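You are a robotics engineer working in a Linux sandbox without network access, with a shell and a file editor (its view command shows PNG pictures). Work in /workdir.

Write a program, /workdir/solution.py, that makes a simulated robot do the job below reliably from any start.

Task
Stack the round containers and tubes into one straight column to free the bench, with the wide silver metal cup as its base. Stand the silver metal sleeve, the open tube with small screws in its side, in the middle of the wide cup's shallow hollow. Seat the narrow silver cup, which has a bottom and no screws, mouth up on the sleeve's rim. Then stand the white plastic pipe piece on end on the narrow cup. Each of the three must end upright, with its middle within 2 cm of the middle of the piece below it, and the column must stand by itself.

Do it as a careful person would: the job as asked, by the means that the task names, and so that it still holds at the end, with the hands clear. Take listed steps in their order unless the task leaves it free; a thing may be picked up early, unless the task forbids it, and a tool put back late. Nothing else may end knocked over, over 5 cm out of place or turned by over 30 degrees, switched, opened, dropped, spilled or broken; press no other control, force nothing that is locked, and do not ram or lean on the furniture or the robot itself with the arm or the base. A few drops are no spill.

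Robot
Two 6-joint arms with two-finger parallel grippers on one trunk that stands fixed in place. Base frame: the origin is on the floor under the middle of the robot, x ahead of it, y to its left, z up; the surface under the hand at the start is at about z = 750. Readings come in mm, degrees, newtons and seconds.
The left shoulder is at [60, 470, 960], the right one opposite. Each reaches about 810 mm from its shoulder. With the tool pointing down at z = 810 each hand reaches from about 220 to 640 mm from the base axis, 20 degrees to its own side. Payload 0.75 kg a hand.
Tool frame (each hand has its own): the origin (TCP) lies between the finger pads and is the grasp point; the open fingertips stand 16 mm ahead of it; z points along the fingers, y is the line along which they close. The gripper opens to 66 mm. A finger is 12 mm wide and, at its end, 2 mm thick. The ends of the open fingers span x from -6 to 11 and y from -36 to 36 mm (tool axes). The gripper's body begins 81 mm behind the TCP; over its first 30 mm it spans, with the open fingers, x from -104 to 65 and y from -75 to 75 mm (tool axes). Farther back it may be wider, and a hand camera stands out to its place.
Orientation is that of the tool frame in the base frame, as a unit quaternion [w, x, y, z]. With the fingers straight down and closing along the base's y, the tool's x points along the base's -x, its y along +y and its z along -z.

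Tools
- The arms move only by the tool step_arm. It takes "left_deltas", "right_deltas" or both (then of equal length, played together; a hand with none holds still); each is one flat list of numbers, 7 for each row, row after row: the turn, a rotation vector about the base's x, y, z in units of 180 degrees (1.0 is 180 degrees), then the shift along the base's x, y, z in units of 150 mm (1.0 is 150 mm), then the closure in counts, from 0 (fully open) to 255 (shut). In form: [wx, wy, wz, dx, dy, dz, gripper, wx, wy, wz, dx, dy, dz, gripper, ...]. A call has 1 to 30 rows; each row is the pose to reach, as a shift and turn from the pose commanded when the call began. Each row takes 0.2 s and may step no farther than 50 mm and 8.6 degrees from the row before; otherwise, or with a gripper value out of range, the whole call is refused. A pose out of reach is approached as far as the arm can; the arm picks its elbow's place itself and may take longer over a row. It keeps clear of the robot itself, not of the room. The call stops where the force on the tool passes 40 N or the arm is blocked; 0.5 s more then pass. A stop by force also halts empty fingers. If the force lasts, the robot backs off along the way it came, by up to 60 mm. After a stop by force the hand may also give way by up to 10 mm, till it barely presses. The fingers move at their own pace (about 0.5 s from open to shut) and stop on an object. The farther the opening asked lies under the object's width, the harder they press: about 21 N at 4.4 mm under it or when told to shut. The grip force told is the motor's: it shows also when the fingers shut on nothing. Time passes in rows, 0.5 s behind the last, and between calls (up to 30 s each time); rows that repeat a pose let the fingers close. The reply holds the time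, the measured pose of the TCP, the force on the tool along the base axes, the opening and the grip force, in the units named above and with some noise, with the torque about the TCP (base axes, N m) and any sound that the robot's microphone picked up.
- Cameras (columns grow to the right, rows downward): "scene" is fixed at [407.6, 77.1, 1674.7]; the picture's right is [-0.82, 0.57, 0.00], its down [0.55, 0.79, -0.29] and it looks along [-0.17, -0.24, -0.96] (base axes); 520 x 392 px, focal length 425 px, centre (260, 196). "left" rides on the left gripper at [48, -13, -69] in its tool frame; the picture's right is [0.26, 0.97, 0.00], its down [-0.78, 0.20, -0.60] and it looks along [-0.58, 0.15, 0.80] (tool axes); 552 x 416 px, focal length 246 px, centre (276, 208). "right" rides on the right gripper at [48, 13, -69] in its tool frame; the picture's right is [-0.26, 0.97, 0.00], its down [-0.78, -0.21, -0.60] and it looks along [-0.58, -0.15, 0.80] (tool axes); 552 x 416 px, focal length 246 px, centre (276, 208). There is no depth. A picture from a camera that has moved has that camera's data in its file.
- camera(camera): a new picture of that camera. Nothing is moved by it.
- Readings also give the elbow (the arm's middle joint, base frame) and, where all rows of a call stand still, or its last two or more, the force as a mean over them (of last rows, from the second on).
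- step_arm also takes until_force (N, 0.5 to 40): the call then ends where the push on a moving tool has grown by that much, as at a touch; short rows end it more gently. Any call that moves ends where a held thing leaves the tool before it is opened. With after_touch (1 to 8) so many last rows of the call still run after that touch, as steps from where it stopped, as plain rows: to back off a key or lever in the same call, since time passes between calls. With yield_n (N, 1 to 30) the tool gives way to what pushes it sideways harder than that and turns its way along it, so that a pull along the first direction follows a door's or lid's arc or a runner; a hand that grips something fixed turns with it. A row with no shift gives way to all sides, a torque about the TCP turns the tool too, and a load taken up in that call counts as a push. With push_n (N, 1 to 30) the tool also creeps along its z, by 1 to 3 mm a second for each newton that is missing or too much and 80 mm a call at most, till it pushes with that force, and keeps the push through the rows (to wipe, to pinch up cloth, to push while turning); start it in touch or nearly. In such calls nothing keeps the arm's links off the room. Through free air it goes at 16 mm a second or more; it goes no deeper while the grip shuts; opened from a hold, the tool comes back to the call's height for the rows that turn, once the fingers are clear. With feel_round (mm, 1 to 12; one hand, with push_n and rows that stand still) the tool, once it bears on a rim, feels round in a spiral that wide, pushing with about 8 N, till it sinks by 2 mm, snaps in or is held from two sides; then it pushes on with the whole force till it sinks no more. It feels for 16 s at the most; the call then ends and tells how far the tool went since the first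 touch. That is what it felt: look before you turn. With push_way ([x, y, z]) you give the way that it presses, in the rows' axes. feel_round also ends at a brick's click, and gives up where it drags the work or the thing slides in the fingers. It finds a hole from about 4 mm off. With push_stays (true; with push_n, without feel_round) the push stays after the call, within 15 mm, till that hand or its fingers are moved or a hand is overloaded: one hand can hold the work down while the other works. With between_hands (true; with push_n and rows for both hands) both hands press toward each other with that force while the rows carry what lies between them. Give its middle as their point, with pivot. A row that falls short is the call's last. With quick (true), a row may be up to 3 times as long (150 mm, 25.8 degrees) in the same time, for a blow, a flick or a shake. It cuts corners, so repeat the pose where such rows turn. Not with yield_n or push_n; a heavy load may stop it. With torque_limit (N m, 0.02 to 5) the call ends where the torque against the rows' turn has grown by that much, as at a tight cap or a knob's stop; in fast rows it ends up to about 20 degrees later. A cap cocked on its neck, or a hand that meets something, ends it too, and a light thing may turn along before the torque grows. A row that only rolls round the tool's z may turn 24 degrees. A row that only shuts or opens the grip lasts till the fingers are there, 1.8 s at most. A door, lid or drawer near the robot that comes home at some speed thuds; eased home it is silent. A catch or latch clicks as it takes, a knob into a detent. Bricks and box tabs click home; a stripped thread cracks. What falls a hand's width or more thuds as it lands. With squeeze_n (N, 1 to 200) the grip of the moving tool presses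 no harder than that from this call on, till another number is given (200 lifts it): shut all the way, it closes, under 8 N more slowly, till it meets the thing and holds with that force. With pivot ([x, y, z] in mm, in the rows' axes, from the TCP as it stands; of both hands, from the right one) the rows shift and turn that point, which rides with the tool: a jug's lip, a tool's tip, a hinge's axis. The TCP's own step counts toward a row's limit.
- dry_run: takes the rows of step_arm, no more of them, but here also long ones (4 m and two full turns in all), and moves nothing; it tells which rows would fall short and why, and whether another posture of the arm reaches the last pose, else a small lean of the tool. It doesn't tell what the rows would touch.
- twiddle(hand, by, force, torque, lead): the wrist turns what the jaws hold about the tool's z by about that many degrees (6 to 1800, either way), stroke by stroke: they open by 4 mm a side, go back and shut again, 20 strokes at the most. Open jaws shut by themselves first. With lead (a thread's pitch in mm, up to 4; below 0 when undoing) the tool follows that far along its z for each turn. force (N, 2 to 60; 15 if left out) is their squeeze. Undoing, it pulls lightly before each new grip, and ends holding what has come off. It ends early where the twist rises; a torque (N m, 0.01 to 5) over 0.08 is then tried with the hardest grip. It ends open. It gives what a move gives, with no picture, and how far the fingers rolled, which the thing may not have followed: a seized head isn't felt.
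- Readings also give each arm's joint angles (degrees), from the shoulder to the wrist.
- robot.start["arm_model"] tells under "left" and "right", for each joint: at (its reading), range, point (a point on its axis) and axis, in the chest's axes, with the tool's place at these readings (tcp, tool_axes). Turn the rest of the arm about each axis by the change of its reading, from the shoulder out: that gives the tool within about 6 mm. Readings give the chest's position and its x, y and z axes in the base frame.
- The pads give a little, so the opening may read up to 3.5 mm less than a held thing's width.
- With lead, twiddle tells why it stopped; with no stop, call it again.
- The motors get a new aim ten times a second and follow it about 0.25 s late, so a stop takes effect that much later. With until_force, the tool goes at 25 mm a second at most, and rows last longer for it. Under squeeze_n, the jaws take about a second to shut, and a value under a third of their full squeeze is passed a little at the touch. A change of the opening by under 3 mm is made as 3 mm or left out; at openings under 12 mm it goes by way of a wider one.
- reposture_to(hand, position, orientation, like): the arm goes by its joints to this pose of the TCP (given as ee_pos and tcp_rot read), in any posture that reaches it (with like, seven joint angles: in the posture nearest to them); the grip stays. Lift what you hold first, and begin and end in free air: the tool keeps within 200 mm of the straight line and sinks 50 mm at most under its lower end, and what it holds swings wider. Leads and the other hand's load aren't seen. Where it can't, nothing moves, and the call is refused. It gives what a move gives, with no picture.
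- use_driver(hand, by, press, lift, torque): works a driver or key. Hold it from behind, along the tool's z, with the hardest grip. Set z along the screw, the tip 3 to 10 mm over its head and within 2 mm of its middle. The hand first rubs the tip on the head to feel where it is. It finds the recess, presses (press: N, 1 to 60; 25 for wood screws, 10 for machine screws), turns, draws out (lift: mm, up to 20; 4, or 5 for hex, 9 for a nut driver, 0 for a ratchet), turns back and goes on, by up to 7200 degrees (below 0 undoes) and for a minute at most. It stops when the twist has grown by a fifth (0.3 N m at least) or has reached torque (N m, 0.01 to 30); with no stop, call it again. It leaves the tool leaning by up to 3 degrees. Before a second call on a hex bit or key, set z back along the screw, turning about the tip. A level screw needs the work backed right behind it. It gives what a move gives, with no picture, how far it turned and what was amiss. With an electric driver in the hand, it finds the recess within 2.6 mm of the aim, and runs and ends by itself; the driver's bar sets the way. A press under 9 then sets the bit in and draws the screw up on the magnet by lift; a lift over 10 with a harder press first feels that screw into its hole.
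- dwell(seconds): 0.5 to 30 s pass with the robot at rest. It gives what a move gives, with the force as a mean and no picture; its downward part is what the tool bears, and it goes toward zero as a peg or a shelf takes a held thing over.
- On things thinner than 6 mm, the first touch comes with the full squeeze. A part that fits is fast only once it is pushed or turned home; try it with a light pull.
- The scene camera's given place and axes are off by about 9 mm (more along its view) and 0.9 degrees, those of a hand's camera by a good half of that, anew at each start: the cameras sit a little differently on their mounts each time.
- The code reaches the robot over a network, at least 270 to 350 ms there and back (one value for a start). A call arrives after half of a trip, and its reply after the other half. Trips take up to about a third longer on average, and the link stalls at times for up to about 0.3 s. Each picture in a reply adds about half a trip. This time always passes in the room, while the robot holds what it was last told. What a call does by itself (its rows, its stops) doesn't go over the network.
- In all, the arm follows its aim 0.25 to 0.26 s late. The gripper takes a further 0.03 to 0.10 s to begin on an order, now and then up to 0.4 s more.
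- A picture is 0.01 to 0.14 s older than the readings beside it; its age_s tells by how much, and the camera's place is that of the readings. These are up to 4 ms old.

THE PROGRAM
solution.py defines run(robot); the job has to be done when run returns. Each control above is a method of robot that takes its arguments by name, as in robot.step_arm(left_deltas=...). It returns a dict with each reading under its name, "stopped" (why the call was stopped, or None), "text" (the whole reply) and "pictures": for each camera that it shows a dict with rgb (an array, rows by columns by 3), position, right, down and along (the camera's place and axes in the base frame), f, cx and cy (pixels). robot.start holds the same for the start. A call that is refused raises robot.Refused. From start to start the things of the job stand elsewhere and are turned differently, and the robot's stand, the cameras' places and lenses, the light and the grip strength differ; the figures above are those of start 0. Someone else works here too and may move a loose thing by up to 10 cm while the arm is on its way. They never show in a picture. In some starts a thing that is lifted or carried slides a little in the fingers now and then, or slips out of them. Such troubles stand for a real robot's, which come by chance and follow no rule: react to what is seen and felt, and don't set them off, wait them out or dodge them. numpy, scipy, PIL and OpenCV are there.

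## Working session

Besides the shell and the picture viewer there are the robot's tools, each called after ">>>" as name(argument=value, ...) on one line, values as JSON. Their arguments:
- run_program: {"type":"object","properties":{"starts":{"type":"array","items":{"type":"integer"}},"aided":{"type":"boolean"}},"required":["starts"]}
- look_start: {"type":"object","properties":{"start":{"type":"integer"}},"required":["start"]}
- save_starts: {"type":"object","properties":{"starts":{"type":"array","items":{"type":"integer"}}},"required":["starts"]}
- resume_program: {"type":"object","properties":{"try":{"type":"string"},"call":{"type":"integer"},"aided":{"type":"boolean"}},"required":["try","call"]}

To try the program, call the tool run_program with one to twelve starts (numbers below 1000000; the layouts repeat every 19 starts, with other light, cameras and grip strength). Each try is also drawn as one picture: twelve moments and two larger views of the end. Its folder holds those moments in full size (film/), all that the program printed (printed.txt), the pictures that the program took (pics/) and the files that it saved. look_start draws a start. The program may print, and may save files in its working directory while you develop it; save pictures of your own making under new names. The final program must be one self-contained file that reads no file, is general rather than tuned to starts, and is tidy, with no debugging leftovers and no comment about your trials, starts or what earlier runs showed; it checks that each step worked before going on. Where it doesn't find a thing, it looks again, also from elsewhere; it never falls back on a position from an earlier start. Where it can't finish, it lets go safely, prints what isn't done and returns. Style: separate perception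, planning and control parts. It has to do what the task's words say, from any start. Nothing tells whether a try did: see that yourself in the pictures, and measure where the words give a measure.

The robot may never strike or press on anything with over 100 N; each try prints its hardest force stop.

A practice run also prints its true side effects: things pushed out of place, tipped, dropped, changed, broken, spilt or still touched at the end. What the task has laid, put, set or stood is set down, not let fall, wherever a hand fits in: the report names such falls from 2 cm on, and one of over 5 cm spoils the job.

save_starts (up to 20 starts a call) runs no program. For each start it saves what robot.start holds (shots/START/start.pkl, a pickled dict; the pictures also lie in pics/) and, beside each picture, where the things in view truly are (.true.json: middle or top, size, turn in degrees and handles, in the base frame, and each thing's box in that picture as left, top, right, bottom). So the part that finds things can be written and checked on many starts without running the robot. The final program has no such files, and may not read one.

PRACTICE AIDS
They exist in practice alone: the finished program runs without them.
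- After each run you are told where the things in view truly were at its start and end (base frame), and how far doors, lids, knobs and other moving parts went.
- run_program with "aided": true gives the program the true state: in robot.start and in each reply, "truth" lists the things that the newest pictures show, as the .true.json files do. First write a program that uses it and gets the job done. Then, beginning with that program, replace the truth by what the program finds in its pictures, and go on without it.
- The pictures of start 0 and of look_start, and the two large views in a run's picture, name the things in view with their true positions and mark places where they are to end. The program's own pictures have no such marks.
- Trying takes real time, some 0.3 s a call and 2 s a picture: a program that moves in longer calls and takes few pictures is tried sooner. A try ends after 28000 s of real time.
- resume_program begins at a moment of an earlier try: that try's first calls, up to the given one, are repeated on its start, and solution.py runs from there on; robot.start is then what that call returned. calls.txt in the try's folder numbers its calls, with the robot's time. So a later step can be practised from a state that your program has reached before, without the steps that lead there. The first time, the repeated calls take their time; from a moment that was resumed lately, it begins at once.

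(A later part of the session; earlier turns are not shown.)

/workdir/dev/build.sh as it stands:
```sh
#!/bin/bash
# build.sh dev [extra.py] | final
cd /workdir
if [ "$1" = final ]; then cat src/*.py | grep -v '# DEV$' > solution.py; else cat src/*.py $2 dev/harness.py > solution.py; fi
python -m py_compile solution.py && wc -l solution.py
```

>>> run_program(starts=[42,43,44,45,46,47,48,49,50,51,52,53], aided=true)

```text
start 42: the program ran to its end; ended at 200 s after 111 calls; force stops 0; side effects: none; picture: runs/029_start42/film.png
truly, at the start (base frame, mm): metal sleeve middle [360.0, -265.0, 781.0], turned 113.0 degrees; wide metal cup middle [289.0, -33.0, 783.0], turned -48.0 degrees; narrow metal cup middle [375.0, 169.0, 776.0], turned -85.0 degrees; pipe offcut middle [413.0, 46.0, 787.0], turned -136.0 degrees; rear set screw middle [327.0, -279.0, 790.0], turned to 0.0 degrees (shut 0.0, open 360.0); trimmed brush middle [586.0, -134.0, 869.0], turned 21.0 degrees; rough brush middle [596.0, -319.0, 911.0], turned 60.0 degrees; trimmed brush middle [585.0, -135.0, 835.0], turned -16.0 degrees; rough brush middle [594.0, -320.0, 865.0], turned 10.0 degrees; trimmed brush middle [586.0, -137.0, 801.0], turned -53.0 degrees; rough brush middle [592.0, -321.0, 819.0], turned -40.0 degrees; trimmed brush middle [585.0, -138.0, 767.0], turned -90.0 degrees; rough brush middle [589.0, -322.0, 773.0], turned -90.0 degrees; packing strip middle [699.0, -71.0, 758.0], turned -90.0 degrees
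truly, at the end (base frame, mm): metal sleeve middle [290.0, -33.0, 817.0], turned 130.0 degrees; wide metal cup middle [289.0, -33.0, 783.0], turned -48.0 degrees; narrow metal cup middle [289.0, -35.0, 874.0], turned -109.0 degrees; pipe offcut middle [289.0, -35.0, 891.0], turned -152.0 degrees; rough brush middle [596.0, -319.0, 911.0], turned 60.0 degrees; rough brush middle [594.0, -320.0, 865.0], turned 10.0 degrees; cardboard sheet middle [520.0, 473.0, 752.0], turned -90.0 degrees; rear set screw middle [263.0, -56.0, 826.0], turned to 0.0 degrees (shut 0.0, open 360.0); rough brush middle [592.0, -321.0, 819.0], turned -40.0 degrees
truly, parts that move: rear set screw turns from 0 (shut) to 360 (open) degrees: 0 at the start, 0 to 0 on the way, 0 at the end; front set screw turns from 0 (shut) to 360 (open) degrees: 0 at the start, 0 to 0 on the way, 0 at the end
The sleeve stands 1 mm from the middle of the wide cup.
The narrow cup stands 1 mm from the middle of the sleeve.
The pipe piece stands 1 mm from the middle of the narrow cup.
calls 111 clock 200.0 cpu 18

start 43: the program ran to its end; ended at 225 s after 121 calls; force stops 0; side effects: none; picture: runs/029_start43/film.png
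truly, at the start (base frame, mm): metal sleeve middle [425.0, -223.0, 781.0], turned -88.0 degrees; wide metal cup middle [327.0, -122.0, 783.0], turned -85.0 degrees; narrow metal cup middle [432.0, 34.0, 776.0], turned -87.0 degrees; pipe offcut middle [447.0, -56.0, 787.0], turned 56.0 degrees; rough brush middle [596.0, -419.0, 911.0], turned 60.0 degrees; trimmed brush middle [586.0, -234.0, 869.0], turned 21.0 degrees; rough brush middle [594.0, -420.0, 865.0], turned 10.0 degrees; trimmed brush middle [585.0, -235.0, 835.0], turned -16.0 degrees; rear set screw middle [460.0, -222.0, 790.0], turned to 0.0 degrees (shut 0.0, open 360.0); rough brush middle [592.0, -421.0, 819.0], turned -40.0 degrees; trimmed brush middle [586.0, -237.0, 801.0], turned -53.0 degrees; trimmed brush middle [585.0, -238.0, 767.0], turned -90.0 degrees; rough brush middle [589.0, -422.0, 773.0], turned -90.0 degrees; dark fibre wad middle [785.0, -505.0, 1001.0]; small spanner middle [649.0, 218.0, 752.0], turned -89.0 degrees; packing strip middle [699.0, -171.0, 758.0], turned -90.0 degrees
truly, at the end (base frame, mm): metal sleeve middle [329.0, -121.0, 817.0], turned -79.0 degrees; wide metal cup middle [327.0, -122.0, 783.0], turned -85.0 degrees; narrow metal cup middle [332.0, -122.0, 874.0], turned -133.0 degrees; pipe offcut middle [332.0, -122.0, 891.0], turned 61.0 degrees; front set screw middle [294.0, -127.0, 826.0], turned to 0.0 degrees (shut 0.0, open 360.0); rough brush middle [596.0, -419.0, 911.0], turned 60.0 degrees; rear set screw middle [364.0, -114.0, 826.0], turned to 0.0 degrees (shut 0.0, open 360.0); rough brush middle [594.0, -420.0, 865.0], turned 10.0 degrees; cardboard sheet middle [520.0, 373.0, 752.0], turned -90.0 degrees; rough brush middle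 [592.0, -421.0, 819.0], turned -40.0 degrees; trimmed brush middle [586.0, -234.0, 869.0], turned 21.0 degrees; trimmed brush middle [585.0, -235.0, 835.0], turned -16.0 degrees; rough brush middle [589.0, -422.0, 773.0], turned -90.0 degrees
truly, parts that move: rear set screw turns from 0 (shut) to 360 (open) degrees: 0 at the start, 0 to 0 on the way, 0 at the end; front set screw turns from 0 (shut) to 360 (open) degrees: 0 at the start, 0 to 0 on the way, 0 at the end
The sleeve stands 2 mm from the middle of the wide cup.
The narrow cup stands 2 mm from the middle of the sleeve.
The pipe piece stands 2 mm from the middle of the narrow cup.
calls 121 clock 225.2 cpu 20

start 44: the program ran to its end; ended at 236 s after 122 calls; force stops 0; side effects: none; picture: runs/029_start44/film.png
truly, at the start (base frame, mm): metal sleeve middle [449.0, -161.0, 781.0], turned 140.0 degrees; wide metal cup middle [480.0, -50.0, 783.0], turned -90.0 degrees; narrow metal cup middle [484.0, 66.0, 776.0], turned 109.0 degrees; pipe offcut middle [396.0, 78.0, 787.0], turned -30.0 degrees; rear set screw middle [426.0, -188.0, 790.0], turned to 0.0 degrees (shut 0.0, open 360.0); trimmed brush middle [636.0, -184.0, 869.0], turned 21.0 degrees; trimmed brush middle [635.0, -185.0, 835.0], turned -16.0 degrees; rough brush middle [646.0, -369.0, 911.0], turned 60.0 degrees; rough brush middle [644.0, -370.0, 865.0], turned 10.0 degrees; trimmed brush middle [636.0, -187.0, 801.0], turned -53.0 degrees; rough brush middle [642.0, -371.0, 819.0], turned -40.0 degrees; trimmed brush middle [635.0, -188.0, 767.0], turned -90.0 degrees; rough brush middle [639.0, -372.0, 773.0], turned -90.0 degrees
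truly, at the end (base frame, mm): metal sleeve middle [480.0, -53.0, 817.0], turned 157.0 degrees; wide metal cup middle [480.0, -50.0, 783.0], turned -90.0 degrees; narrow metal cup middle [478.0, -57.0, 874.0], turned 162.0 degrees; pipe offcut middle [478.0, -57.0, 891.0], turned -61.0 degrees; rough brush middle [646.0, -369.0, 911.0], turned 60.0 degrees; rough brush middle [644.0, -370.0, 865.0], turned 10.0 degrees
truly, parts that move: rear set screw turns from 0 (shut) to 360 (open) degrees: 0 at the start, 0 to 0 on the way, 0 at the end; front set screw turns from 0 (shut) to 360 (open) degrees: 0 at the start, 0 to 0 on the way, 0 at the end; clamp screw turns from 0 (shut) to 180 (open) degrees: 180 at the start, 180 to 180 on the way, 180 at the end
The sleeve stands 3 mm from the middle of the wide cup.
The narrow cup stands 2 mm from the middle of the sleeve.
The pipe piece stands 2 mm from the middle of the narrow cup.
calls 122 clock 236.2 cpu 22

start 45: the program ran to its end; ended at 215 s after 121 calls; force stops 0; side effects: none; picture: runs/029_start45/film.png
truly, at the start (base frame, mm): metal sleeve middle [369.0, -231.0, 781.0], turned 166.0 degrees; wide metal cup middle [336.0, -51.0, 783.0], turned 100.0 degrees; narrow metal cup middle [437.0, 130.0, 776.0], turned 22.0 degrees; pipe offcut middle [311.0, 160.0, 787.0], turned -27.0 degrees; front set screw middle [377.0, -197.0, 790.0], turned to 0.0 degrees (shut 0.0, open 360.0); trimmed brush middle [586.0, -134.0, 869.0], turned 21.0 degrees; trimmed brush middle [585.0, -135.0, 835.0], turned -16.0 degrees; trimmed brush middle [586.0, -137.0, 801.0], turned -53.0 degrees; rough brush middle [596.0, -319.0, 911.0], turned 60.0 degrees; rough brush middle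 [594.0, -320.0, 865.0], turned 10.0 degrees; trimmed brush middle [585.0, -138.0, 767.0], turned -90.0 degrees; rough brush middle [592.0, -321.0, 819.0], turned -40.0 degrees; rough brush middle [589.0, -322.0, 773.0], turned -90.0 degrees
truly, at the end (base frame, mm): metal sleeve middle [336.0, -52.0, 817.0], turned -175.0 degrees; wide metal cup middle [336.0, -51.0, 783.0], turned 100.0 degrees; narrow metal cup middle [337.0, -51.0, 874.0], turned 32.0 degrees; pipe offcut middle [337.0, -52.0, 891.0], turned -78.0 degrees; rough brush middle [596.0, -319.0, 911.0], turned 60.0 degrees; rough brush middle [594.0, -320.0, 865.0], turned 10.0 degrees; cardboard sheet middle [520.0, 473.0, 752.0], turned -90.0 degrees; rough brush middle [592.0, -321.0, 819.0], turned -40.0 degrees
truly, parts that move: front set screw turns from 0 (shut) to 360 (open) degrees: 0 at the start, 0 to 0 on the way, 0 at the end; rear set screw turns from 0 (shut) to 360 (open) degrees: 0 at the start, 0 to 0 on the way, 0 at the end
The sleeve stands 1 mm from the middle of the wide cup.
The narrow cup stands 1 mm from the middle of the sleeve.
The pipe piece stands 1 mm from the middle of the narrow cup.
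calls 121 clock 214.4 cpu 20

start 46: the program ran to its end; ended at 204 s after 112 calls; force stops 0; side effects: none; picture: runs/029_start46/film.png
truly, at the start (base frame, mm): metal sleeve middle [381.0, -64.0, 781.0], turned -132.0 degrees; wide metal cup middle [249.0, -40.0, 783.0], turned -129.0 degrees; narrow metal cup middle [399.0, 146.0, 776.0], turned 24.0 degrees; pipe offcut middle [413.0, 46.0, 787.0], turned 44.0 degrees; small spanner middle [599.0, 318.0, 752.0], turned -89.0 degrees; cardboard sheet middle [470.0, 473.0, 752.0], turned -90.0 degrees; trimmed brush middle [536.0, -134.0, 869.0], turned 21.0 degrees; foam box lid middle [714.0, 137.0, 851.0], turned -92.0 degrees; trimmed brush middle [535.0, -135.0, 835.0], turned -16.0 degrees; foam box middle [714.0, 137.0, 797.0], turned -92.0 degrees; trimmed brush middle [536.0, -137.0, 801.0], turned -53.0 degrees; bench scale middle [651.0, 491.0, 781.0], turned -94.0 degrees; rough brush middle [546.0, -319.0, 911.0], turned 60.0 degrees; trimmed brush middle [535.0, -138.0, 767.0], turned -90.0 degrees; rough brush middle [544.0, -320.0, 865.0], turned 10.0 degrees; small carton middle [814.0, 322.0, 815.0], turned -144.0 degrees
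truly, at the end (base frame, mm): metal sleeve middle [249.0, -40.0, 817.0], turned -78.0 degrees; wide metal cup middle [249.0, -40.0, 783.0], turned -129.0 degrees; narrow metal cup middle [249.0, -42.0, 874.0], turned -4.0 degrees; pipe offcut middle [249.0, -42.0, 891.0], turned 24.0 degrees; rough brush middle [546.0, -319.0, 911.0], turned 60.0 degrees; rough brush middle [544.0, -320.0, 865.0], turned 10.0 degrees; cardboard sheet middle [470.0, 473.0, 752.0], turned -90.0 degrees; rough brush middle [542.0, -321.0, 819.0], turned -40.0 degrees; rough brush middle [539.0, -322.0, 773.0], turned -90.0 degrees; fibre wad middle [493.0, -563.0, 754.0]; front set screw middle [214.0, -47.0, 826.0], turned to 0.0 degrees (shut 0.0, open 360.0); clamp screw middle [672.0, -287.0, 1052.0], turned to 180.0 degrees (shut 0.0, open 180.0); trimmed brush middle [536.0, -134.0, 869.0], turned 21.0 degrees; fibre wad middle [531.0, -522.0, 755.0]; fibre wad middle [483.0, -612.0, 754.0]
truly, parts that move: clamp screw turns from 0 (shut) to 180 (open) degrees: 180 at the start, 180 to 180 on the way, 180 at the end; front set screw turns from 0 (shut) to 360 (open) degrees: 0 at the start, 0 to 0 on the way, 0 at the end; rear set screw turns from 0 (shut) to 360 (open) degrees: 0 at the start, 0 to 0 on the way, 0 at the end
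The sleeve stands 1 mm from the middle of the wide cup.
The narrow cup stands 2 mm from the middle of the sleeve.
The pipe piece stands 1 mm from the middle of the narrow cup.
calls 112 clock 203.4 cpu 19

start 47: the program ran to its end; ended at 359 s after 177 calls; force stops 0; side effects: none; picture: runs/029_start47/film.png
truly, at the start (base frame, mm): metal sleeve middle [431.0, -188.0, 781.0], turned 18.0 degrees; wide metal cup middle [497.0, -16.0, 783.0], turned 76.0 degrees; narrow metal cup middle [334.0, 160.0, 776.0], turned -108.0 degrees; pipe offcut middle [393.0, -48.0, 787.0], turned -2.0 degrees; front set screw middle [442.0, -222.0, 790.0], turned to 0.0 degrees (shut 0.0, open 360.0); rear set screw middle [420.0, -154.0, 790.0], turned to 0.0 degrees (shut 0.0, open 360.0); rough brush middle [646.0, -369.0, 911.0], turned 60.0 degrees; trimmed brush middle [636.0, -184.0, 869.0], turned 21.0 degrees; rough brush middle [644.0, -370.0, 865.0], turned 10.0 degrees; trimmed brush middle [635.0, -185.0, 835.0], turned -16.0 degrees; rough brush middle [642.0, -371.0, 819.0], turned -40.0 degrees; trimmed brush middle [636.0, -187.0, 801.0], turned -53.0 degrees; trimmed brush middle [635.0, -188.0, 767.0], turned -90.0 degrees; rough brush middle [639.0, -372.0, 773.0], turned -90.0 degrees; packing strip middle [749.0, -121.0, 758.0], turned -90.0 degrees; fibre wad middle [593.0, -613.0, 754.0]
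truly, at the end (base frame, mm): metal sleeve middle [497.0, -14.0, 817.0], turned -8.0 degrees; wide metal cup middle [497.0, -16.0, 783.0], turned 76.0 degrees; narrow metal cup middle [495.0, -11.0, 874.0], turned -93.0 degrees; pipe offcut middle [496.0, -11.0, 891.0], turned 13.0 degrees; rough brush middle [646.0, -369.0, 911.0], turned 60.0 degrees; rough brush middle [644.0, -370.0, 865.0], turned 10.0 degrees; cardboard sheet middle [570.0, 423.0, 752.0], turned -90.0 degrees
truly, parts that move: front set screw turns from 0 (shut) to 360 (open) degrees: 0 at the start, 0 to 0 on the way, 0 at the end; rear set screw turns from 0 (shut) to 360 (open) degrees: 0 at the start, 0 to 0 on the way, 0 at the end; clamp screw turns from 0 (shut) to 180 (open) degrees: 180 at the start, 180 to 180 on the way, 180 at the end
Looking again: the right arm was stopped (stopped in row 6 (right hand): the held thing left the tool; the commanded pose is now t
Looking again: the right arm was stopped (stopped in row 6 (right hand): the held thing left the tool; the commanded pose is now t
The sleeve stands 1 mm from the middle of the wide cup.
The narrow cup stands 2 mm from the middle of the sleeve.
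The pipe piece stands 1 mm from the middle of the narrow cup.
calls 177 clock 358.9 cpu 39

start 48: the program ran to its end; ended at 237 s after 124 calls; force stops 0; side effects: none; picture: runs/029_start48/film.png
truly, at the start (base frame, mm): metal sleeve middle [347.0, -286.0, 781.0], turned 118.0 degrees; wide metal cup middle [454.0, 35.0, 783.0], turned 165.0 degrees; narrow metal cup middle [300.0, 138.0, 776.0], turned 82.0 degrees; pipe offcut middle [341.0, -39.0, 787.0], turned -70.0 degrees; front set screw middle [378.0, -269.0, 790.0], turned to 0.0 degrees (shut 0.0, open 360.0); rear set screw middle [316.0, -303.0, 790.0], turned to 0.0 degrees (shut 0.0, open 360.0); trimmed brush middle [586.0, -184.0, 869.0], turned 21.0 degrees; trimmed brush middle [585.0, -185.0, 835.0], turned -16.0 degrees; rough brush middle [596.0, -369.0, 911.0], turned 60.0 degrees; trimmed brush middle [586.0, -187.0, 801.0], turned -53.0 degrees; rough brush middle [594.0, -370.0, 865.0], turned 10.0 degrees; trimmed brush middle [585.0, -188.0, 767.0], turned -90.0 degrees; rough brush middle [592.0, -371.0, 819.0], turned -40.0 degrees; rough brush middle [589.0, -372.0, 773.0], turned -90.0 degrees; packing strip middle [699.0, -121.0, 758.0], turned -90.0 degrees
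truly, at the end (base frame, mm): metal sleeve middle [455.0, 35.0, 817.0], turned 168.0 degrees; wide metal cup middle [454.0, 35.0, 783.0], turned 165.0 degrees; narrow metal cup middle [455.0, 36.0, 874.0], turned 47.0 degrees; pipe offcut middle [455.0, 35.0, 891.0], turned -66.0 degrees; rough brush middle [596.0, -369.0, 911.0], turned 60.0 degrees; rough brush middle [594.0, -370.0, 865.0], turned 10.0 degrees; cardboard sheet middle [520.0, 423.0, 752.0], turned -90.0 degrees; rough brush middle [592.0, -371.0, 819.0], turned -40.0 degrees; trimmed brush middle [586.0, -184.0, 869.0], turned 21.0 degrees; rough brush middle [589.0, -372.0, 773.0], turned -90.0 degrees
truly, parts that move: front set screw turns from 0 (shut) to 360 (open) degrees: 0 at the start, 0 to 0 on the way, 0 at the end; rear set screw turns from 0 (shut) to 360 (open) degrees: 0 at the start, 0 to 0 on the way, 0 at the end; clamp screw turns from 0 (shut) to 180 (open) degrees: 180 at the start, 180 to 180 on the way, 180 at the end
The sleeve stands 0 mm from the middle of the wide cup.
The narrow cup stands 1 mm from the middle of the sleeve.
The pipe piece stands 1 mm from the middle of the narrow cup.
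calls 124 clock 236.5 cpu 26

start 49: the program ran to its end; ended at 364 s after 201 calls; force stops 0; side effects: none; picture: runs/029_start49/film.png
truly, at the start (base frame, mm): metal sleeve middle [482.0, -231.0, 781.0], turned -79.0 degrees; wide metal cup middle [490.0, -73.0, 783.0], turned -1.0 degrees; narrow metal cup middle [408.0, 69.0, 776.0], turned 38.0 degrees; pipe offcut middle [372.0, -114.0, 787.0], turned 63.0 degrees; front set screw middle [447.0, -238.0, 790.0], turned to 0.0 degrees (shut 0.0, open 360.0); rough brush middle [646.0, -419.0, 911.0], turned 60.0 degrees; rear set screw middle [517.0, -224.0, 790.0], turned to 0.0 degrees (shut 0.0, open 360.0); trimmed brush middle [636.0, -234.0, 869.0], turned 21.0 degrees; rough brush middle [644.0, -420.0, 865.0], turned 10.0 degrees; trimmed brush middle [635.0, -235.0, 835.0], turned -16.0 degrees; rough brush middle [642.0, -421.0, 819.0], turned -40.0 degrees; trimmed brush middle [636.0, -237.0, 801.0], turned -53.0 degrees; trimmed brush middle [635.0, -238.0, 767.0], turned -90.0 degrees; rough brush middle [639.0, -422.0, 773.0], turned -90.0 degrees; fibre wad middle [593.0, -663.0, 754.0]
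truly, at the end (base frame, mm): metal sleeve middle [490.0, -73.0, 817.0], turned -96.0 degrees; wide metal cup middle [490.0, -73.0, 783.0], turned -1.0 degrees; narrow metal cup middle [488.0, -73.0, 874.0], turned 23.0 degrees; pipe offcut middle [488.0, -73.0, 891.0], turned 78.0 degrees; rough brush middle [646.0, -419.0, 911.0], turned 60.0 degrees; rough brush middle [644.0, -420.0, 865.0], turned 10.0 degrees; cardboard sheet middle [570.0, 373.0, 752.0], turned -90.0 degrees
truly, parts that move: front set screw turns from 0 (shut) to 360 (open) degrees: 0 at the start, 0 to 0 on the way, 0 at the end; rear set screw turns from 0 (shut) to 360 (open) degrees: 0 at the start, 0 to 0 on the way, 0 at the end; clamp screw turns from 0 (shut) to 180 (open) degrees: 180 at the start, 180 to 180 on the way, 180 at the end
[9] TRUTH moved metal sleeve [482.0, -231.0, 781.0] [495.0, -154.0, 781.0] tilt 0
Looking again: the sleeve is not where it was.
Looking again: the right arm was stopped (stopped in row 7 (right hand): the held thing left the tool; the commanded pose is now t
The sleeve stands 0 mm from the middle of the wide cup.
The narrow cup stands 1 mm from the middle of the sleeve.
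The pipe piece stands 2 mm from the middle of the narrow cup.
calls 201 clock 363.5 cpu 41

start 50: the program ran to its end; ended at 213 s after 120 calls; force stops 0; side effects: none; picture: runs/029_start50/film.png
truly, at the start (base frame, mm): metal sleeve middle [348.0, -179.0, 781.0], turned -148.0 degrees; wide metal cup middle [336.0, -17.0, 783.0], turned -21.0 degrees; narrow metal cup middle [473.0, 26.0, 776.0], turned 113.0 degrees; pipe offcut middle [358.0, 108.0, 787.0], turned 143.0 degrees; front set screw middle [329.0, -149.0, 790.0], turned to 0.0 degrees (shut 0.0, open 360.0); trimmed brush middle [586.0, -134.0, 869.0], turned 21.0 degrees; trimmed brush middle [585.0, -135.0, 835.0], turned -16.0 degrees; trimmed brush middle [586.0, -137.0, 801.0], turned -53.0 degrees; rough brush middle [596.0, -319.0, 911.0], turned 60.0 degrees; rough brush middle [594.0, -320.0, 865.0], turned 10.0 degrees; trimmed brush middle [585.0, -138.0, 767.0], turned -90.0 degrees; rough brush middle [592.0, -321.0, 819.0], turned -40.0 degrees; rough brush middle [589.0, -322.0, 773.0], turned -90.0 degrees
truly, at the end (base frame, mm): metal sleeve middle [338.0, -18.0, 817.0], turned -175.0 degrees; wide metal cup middle [336.0, -17.0, 783.0], turned -21.0 degrees; narrow metal cup middle [336.0, -18.0, 874.0], turned 107.0 degrees; pipe offcut middle [337.0, -19.0, 891.0], turned 154.0 degrees; rough brush middle [596.0, -319.0, 911.0], turned 60.0 degrees; rough brush middle [594.0, -320.0, 865.0], turned 10.0 degrees; cardboard sheet middle [520.0, 473.0, 752.0], turned -90.0 degrees; rough brush middle [592.0, -321.0, 819.0], turned -40.0 degrees
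truly, parts that move: front set screw turns from 0 (shut) to 360 (open) degrees: 0 at the start, 0 to 0 on the way, 0 at the end; rear set screw turns from 0 (shut) to 360 (open) degrees: 0 at the start, 0 to 0 on the way, 0 at the end
The sleeve stands 1 mm from the middle of the wide cup.
The narrow cup stands 0 mm from the middle of the sleeve.
The pipe piece stands 1 mm from the middle of the narrow cup.
calls 120 clock 212.6 cpu 19

start 51: the program ran to its end; ended at 221 s after 123 calls; force stops 0; side effects: none; picture: runs/029_start51/film.png
truly, at the start (base frame, mm): metal sleeve middle [289.0, -230.0, 781.0], turned 145.0 degrees; wide metal cup middle [382.0, -120.0, 783.0], turned -169.0 degrees; narrow metal cup middle [312.0, 108.0, 776.0], turned -137.0 degrees; pipe offcut middle [351.0, 6.0, 787.0], turned 13.0 degrees; front set screw middle [309.0, -201.0, 790.0], turned to 0.0 degrees (shut 0.0, open 360.0); rear set screw middle [269.0, -259.0, 790.0], turned to 0.0 degrees (shut 0.0, open 360.0); trimmed brush middle [586.0, -234.0, 869.0], turned 21.0 degrees; trimmed brush middle [585.0, -235.0, 835.0], turned -16.0 degrees; trimmed brush middle [586.0, -237.0, 801.0], turned -53.0 degrees; trimmed brush middle [585.0, -238.0, 767.0], turned -90.0 degrees; rough brush middle [596.0, -419.0, 911.0], turned 60.0 degrees; cardboard sheet middle [520.0, 373.0, 752.0], turned -90.0 degrees; small spanner middle [650.0, 218.0, 752.0], turned -89.0 degrees; rough brush middle [594.0, -420.0, 865.0], turned 10.0 degrees; rough brush middle [592.0, -421.0, 819.0], turned -40.0 degrees
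truly, at the end (base frame, mm): metal sleeve middle [383.0, -121.0, 817.0], turned 145.0 degrees; wide metal cup middle [382.0, -120.0, 783.0], turned -169.0 degrees; narrow metal cup middle [385.0, -120.0, 874.0], turned -174.0 degrees; pipe offcut middle [386.0, -120.0, 891.0], turned 32.0 degrees; rear set screw middle [363.0, -150.0, 826.0], turned to 0.0 degrees (shut 0.0, open 360.0); rough brush middle [596.0, -419.0, 911.0], turned 60.0 degrees; rough brush middle [594.0, -420.0, 865.0], turned 10.0 degrees; cardboard sheet middle [520.0, 373.0, 752.0], turned -90.0 degrees; trimmed brush middle [586.0, -234.0, 869.0], turned 21.0 degrees; rough brush middle [592.0, -421.0, 819.0], turned -40.0 degrees; trimmed brush middle [585.0, -235.0, 835.0], turned -16.0 degrees; rough brush middle [589.0, -422.0, 773.0], turned -90.0 degrees; trimmed brush middle [586.0, -237.0, 801.0], turned -53.0 degrees
truly, parts that move: front set screw turns from 0 (shut) to 360 (open) degrees: 0 at the start, 0 to 0 on the way, 0 at the end; rear set screw turns from 0 (shut) to 360 (open) degrees: 0 at the start, 0 to 0 on the way, 0 at the end; clamp screw turns from 0 (shut) to 180 (open) degrees: 180 at the start, 180 to 180 on the way, 180 at the end
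The sleeve stands 1 mm from the middle of the wide cup.
The narrow cup stands 2 mm from the middle of the sleeve.
The pipe piece stands 2 mm from the middle of the narrow cup.
calls 123 clock 221.0 cpu 21

start 52: the program ran to its end; ended at 203 s after 110 calls; force stops 0; side effects: none; picture: runs/029_start52/film.png
truly, at the start (base frame, mm): metal sleeve middle [502.0, -215.0, 781.0], turned 14.0 degrees; wide metal cup middle [340.0, -55.0, 783.0], turned 98.0 degrees; narrow metal cup middle [419.0, 174.0, 776.0], turned -160.0 degrees; pipe offcut middle [433.0, 86.0, 787.0], turned -174.0 degrees; rear set screw middle [494.0, -181.0, 790.0], turned to 0.0 degrees (shut 0.0, open 360.0); trimmed brush middle [636.0, -184.0, 869.0], turned 21.0 degrees; trimmed brush middle [635.0, -185.0, 835.0], turned -16.0 degrees; trimmed brush middle [636.0, -187.0, 801.0], turned -53.0 degrees; trimmed brush middle [635.0, -188.0, 767.0], turned -90.0 degrees; rough brush middle [646.0, -369.0, 911.0], turned 60.0 degrees; rough brush middle [644.0, -370.0, 865.0], turned 10.0 degrees; rough brush middle [642.0, -371.0, 819.0], turned -40.0 degrees
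truly, at the end (base frame, mm): metal sleeve middle [340.0, -55.0, 817.0], turned -1.0 degrees; wide metal cup middle [340.0, -55.0, 783.0], turned 98.0 degrees; narrow metal cup middle [340.0, -55.0, 874.0], turned 169.0 degrees; pipe offcut middle [341.0, -55.0, 891.0], turned 160.0 degrees; rough brush middle [646.0, -369.0, 911.0], turned 60.0 degrees; rough brush middle [644.0, -370.0, 865.0], turned 10.0 degrees; cardboard sheet middle [570.0, 423.0, 752.0], turned -90.0 degrees
truly, parts that move: rear set screw turns from 0 (shut) to 360 (open) degrees: 0 at the start, 0 to 0 on the way, 0 at the end; front set screw turns from 0 (shut) to 360 (open) degrees: 0 at the start, 0 to 0 on the way, 0 at the end
The sleeve stands 1 mm from the middle of the wide cup.
The narrow cup stands 0 mm from the middle of the sleeve.
The pipe piece stands 1 mm from the middle of the narrow cup.
calls 110 clock 203.2 cpu 21

start 53: the program ran to its end; ended at 359 s after 193 calls; force stops 0; side effects: none; picture: runs/029_start53/film.png
truly, at the start (base frame, mm): metal sleeve middle [290.0, -211.0, 781.0], turned 167.0 degrees; wide metal cup middle [447.0, -95.0, 783.0], turned -23.0 degrees; narrow metal cup middle [473.0, 75.0, 776.0], turned -61.0 degrees; pipe offcut middle [324.0, 55.0, 787.0], turned 128.0 degrees; front set screw middle [298.0, -177.0, 790.0], turned to 0.0 degrees (shut 0.0, open 360.0); rear set screw middle [282.0, -245.0, 790.0], turned to 0.0 degrees (shut 0.0, open 360.0); trimmed brush middle [586.0, -184.0, 869.0], turned 21.0 degrees; trimmed brush middle [585.0, -185.0, 835.0], turned -16.0 degrees; rough brush middle [596.0, -369.0, 911.0], turned 60.0 degrees; trimmed brush middle [586.0, -187.0, 801.0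], turned -53.0 degrees; rough brush middle [594.0, -370.0, 865.0], turned 10.0 degrees; trimmed brush middle [585.0, -188.0, 767.0], turned -90.0 degrees; rough brush middle [592.0, -371.0, 819.0], turned -40.0 degrees; rough brush middle [589.0, -372.0, 773.0], turned -90.0 degrees; small spanner middle [650.0, 268.0, 752.0], turned -89.0 degrees; packing strip middle [699.0, -121.0, 758.0], turned -90.0 degrees
truly, at the end (base frame, mm): metal sleeve middle [447.0, -96.0, 817.0], turned -34.0 degrees; wide metal cup middle [447.0, -95.0, 783.0], turned -23.0 degrees; narrow metal cup middle [449.0, -98.0, 874.0], turned -35.0 degrees; pipe offcut middle [449.0, -98.0, 891.0], turned 108.0 degrees; rough brush middle [596.0, -369.0, 911.0], turned 60.0 degrees; rough brush middle [594.0, -370.0, 865.0], turned 10.0 degrees; front set screw middle [427.0, -125.0, 826.0], turned to 0.4 degrees (shut 0.0, open 360.0); cardboard sheet middle [520.0, 423.0, 752.0], turned -90.0 degrees; rough brush middle [592.0, -371.0, 819.0], turned -40.0 degrees; trimmed brush middle [586.0, -184.0, 869.0], turned 21.0 degrees; rough brush middle [589.0, -372.0, 773.0], turned -90.0 degrees
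truly, parts that move: front set screw turns from 0 (shut) to 360 (open) degrees: 0 at the start, 0 to 0.4 on the way, 0.4 at the end; rear set screw turns from 0 (shut) to 360 (open) degrees: 0 at the start, 0 to 0 on the way, 0 at the end; clamp screw turns from 0 (shut) to 180 (open) degrees: 180 at the start, 180 to 180 on the way, 180 at the end
[11] TRUTH moved metal sleeve [290.0, -211.0, 781.0] [331.0, -240.0, 781.0] tilt 0
Looking again: the sleeve is not where it was.
Looking again: the right arm was stopped (stopped in row 11 (right hand): the held thing left the tool; the commanded pose is now 
[38] TRUTH moved metal sleeve [356.0, -157.0, 778.0] [371.0, -144.0, 778.0] tilt 90
The sleeve stands 1 mm from the middle of the wide cup.
The narrow cup stands 3 mm from the middle of the sleeve.
The pipe piece stands 0 mm from the middle of the narrow cup.
calls 193 clock 358.5 cpu 41
```

```bash
cd /workdir; cat dev/falls.py | head -30; for s in 47 49 53; do echo == $s; grep -n "STOPPED\|TEXT\|^width\|seat\|^left\|^right" runs/029_start$s/log.txt | cut -c1-150 | head -24; done
```

```text
# where slipped pieces came to rest
import glob,pickle,re,numpy as np,sys
np.set_printoptions(suppress=True,precision=0,linewidth=200)
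N={'sleeve':'metal sleeve','narrow cup':'narrow metal cup','pipe piece':'pipe offcut'}
for d in sorted(glob.glob('/workdir/runs/0*')):
    if d.split('/')[-1][:3]<sys.argv[1]: continue
    try: log=open(d+'/log.txt').read(); V=pickle.load(open(d+'/views.pkl','rb')); L=pickle.load(open(d+'/log.pkl','rb'))
    except Exception: continue
    for n in map(int,re.findall(r'\[(\d+)\] STOPPED[^\n]*left the tool',log)):
        b=[v for v in V if v['n']<n and v['held']]
        name=b[-1]['held'][0] if b and n-b[-1]['n']<6 else None
        h='left' if 'left_deltas' in L[n-1][1] else 'right'
        a=[t for v in V if v['n']>n for t in v['truth'] if name and t['name']==N[name]]
        print(d.split('/')[-1],n,name,'tcp',np.array(L[n-1][2][h+'_ee_pos']),'->',a and (a[0]['centre'],a[0]['tilt']))
== 47
11:right 29.999999999999996 76.44349637509694 False 2.7233545312617156 1.8849555921538759 3.7615640966944532
16:right 29.999999999999996 76.58155098204533 False 2.129604054029605 1.8849555921538759 5.470398875622503
31:width 55.4 held [-2.21 -0.   -3.93] [-0.5   0.   -0.87]
32:   [21] STOPPED stopped in row 6 (right hand): the held thing left the tool; the commanded pose is now the measured one
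44:right 29.999999999999996 77.24368036902037 False 2.735971988018421 1.9373154697137058 3.502208023400979
51:right 29.999999999999996 77.27192835126894 False 2.1364096448601524 1.9373154697137058 5.29488015538585
69:width 54.8 held [-1.41 -0.   -4.36] [-0.5   0.   -0.87]
108:right 40.0 76.49542117032198 False 7.417506677848897 None 6.979671032290701
113:right 40.0 76.46288802292683 False 6.03464948600716 None 9.660818656102094
116:right 40.0 76.44597159006364 False 5.9097374907415645 None 9.660818656102094
134:width 61.4 held [-4.03  0.   -4.86] [-0.64  0.   -0.77]
135:   [90] STOPPED stopped in row 6 (right hand): the held thing left the tool; the commanded pose is now the measured one
144:right 29.999999999999996 65.63061220343279 False 1.5960166810888454 None 11.779159868784827
147:right 29.999999999999996 65.63700361205376 False 1.592139066463196 None 11.779159868784827
161:width 61.4 held [-1.06 -0.   -4.26] [-0.5   0.   -0.86]
206:right 35.0 21.673383328681002 False 3.6159140198380495 None 11.779159868784827
209:right 35.0 21.67673314521278 False 3.62406839813406 None 11.779159868784827
221:width 48.2 held [-4.01 -0.   -4.69] [-0.57 -0.   -0.82]
== 49
11:right 20.0 18.864043812759405 False 0.25795564052919207 None 0.7206360975838944
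14:right 20.0 18.887185233455643 False 0.25892102358521085 0.15707963267948966 1.5545665052671978
37:right 20.0 55.25924001051893 False 5.5530385275765575 0.10471975511965978 3.5989543408709754
40:right 20.0 55.263717330453815 False 5.541353481421908 0.10471975511965978 5.006845485558788
58:width 55.0 held [-1.3  -0.   -3.58] [-0.34  0.   -0.94]
64:   seat [ 462.84 -195.5   748.6 ] 34.26739352389115 0.0
89:right 20.0 24.39875005712812 False 0.49000684293861235 2.9321531433504737 5.8638926827859486
92:right 20.0 24.399088826737827 False 0.4902144196880307 2.9321531433504737 8.433629262313348
108:width 54.7 held [-1.05  0.   -4.02] [-0.35 -0.   -0.94]
146:right 29.999999999999996 56.54554033848673 False 1.4015301845194852 None 5.652279256566897
149:right 29.999999999999996 56.548039878909535 False 1.3999102472136147 None 5.652279256566897
170:width 61.1 held [-3.05 -0.   -3.51] [-0.5  -0.   -0.87]
176:   [115] STOPPED stopped in row 7 (right hand): the held thing left the tool; the commanded pose is now the measured one
189:right 29.999999999999996 43.99826324760211 False 1.8583031854678027 None 7.98097927328331
192:right 29.999999999999996 44.00146693239655 False 1.8503945424828239 None 7.98097927328331
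207:width 60.5 held [-3.89 -0.   -3.77] [-0.5   0.   -0.86]
246:right 25.0 18.194617691286837 False 0.9169301929930591 None 7.98097927328331
249:right 25.0 18.176670304030736 False 0.9171397051572274 None 7.98097927328331
265:width 48.6 held [-2.55  0.   -3.85] [-0.43 -0.   -0.91]
== 53
18:right 10.0 38.849803443839434 False 0.5969249207088412 1.361356816555577 4.255196340776074
25:right 10.0 39.154683322906365 False 0.6228209097793874 1.361356816555577 8.13989169692295
43:right 10.0 40.98836274106324 False 0.5249099979518868 1.361356816555577 9.767237505918601
50:right 10.0 40.955923398390986 False 0.529566595415168 1.361356816555577 13.3617142966099
66:width 54.8 held [-0.08 -0.   -5.56] [-0.17 -0.   -0.98]
72:   [37] STOPPED stopped in row 11 (right hand): the held thing left the tool; the commanded pose is now the measured one
96:right 45.0 0.0 False 8.495812697977252 None 0.0
100:right 45.0 0.0 False 8.618635437560402 None 0.0
121:width 55.2 held [13.54 -0.    4.82] [ 0.71 -0.   -0.71]
122:   seat [ 330.77 -179.85  748.03] 106.96959397006744 0.0
146:right 10.0 37.29208640788845 False 0.4225768510973096 1.0471975511965976 7.471692330856027
153:right 10.0 37.296150071014715 False 0.42259122872296434 1.0471975511965976 10.309468377317314
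171:width 55.2 held [ 2.17 -0.   -3.82] [-0.18 -0.   -0.98]
217:left 45.0 -74.08905059258173 False 6.193083785984698 None 8.31524990038651
220:left 45.0 -74.09122658569814 False 6.153164215615809 None 8.31524990038651
232:width 60.5 held [-5.28 -0.   -5.37] [-0.71 -0.   -0.71]
268:right 20.0 54.026512999756385 False 0.4148866011868933 None 8.31524990038651
271:right 20.0 54.03033704648142 False 0.41492174588030895 None 8.31524990038651
283:width 48.0 held [-1.1  -0.   -5.74] [-0.34 -0.   -0.94]
```

View /workdir/runs/029_start53/film.png

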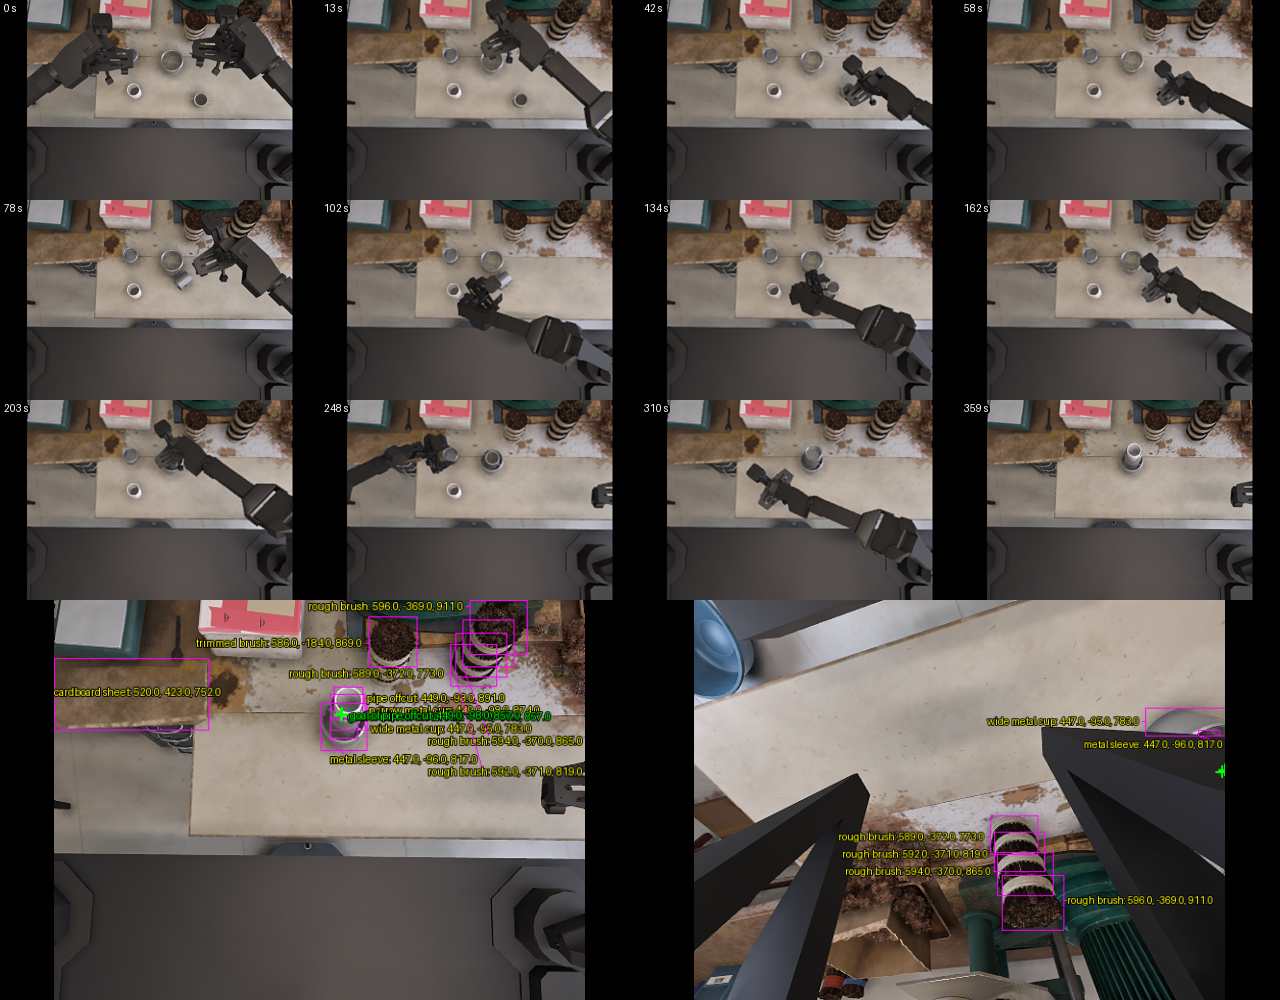

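```bash
cd /workdir; dev/build.sh final; python dev/lint.py | head -4; md5sum solution.py; cp solution.py dev/final_1.py
```

```text
1981 solution.py
once: ['__matmul__']
attrs never read set()
long []
0
471dd5b580e79d56c325d6fab351866b  solution.py
```

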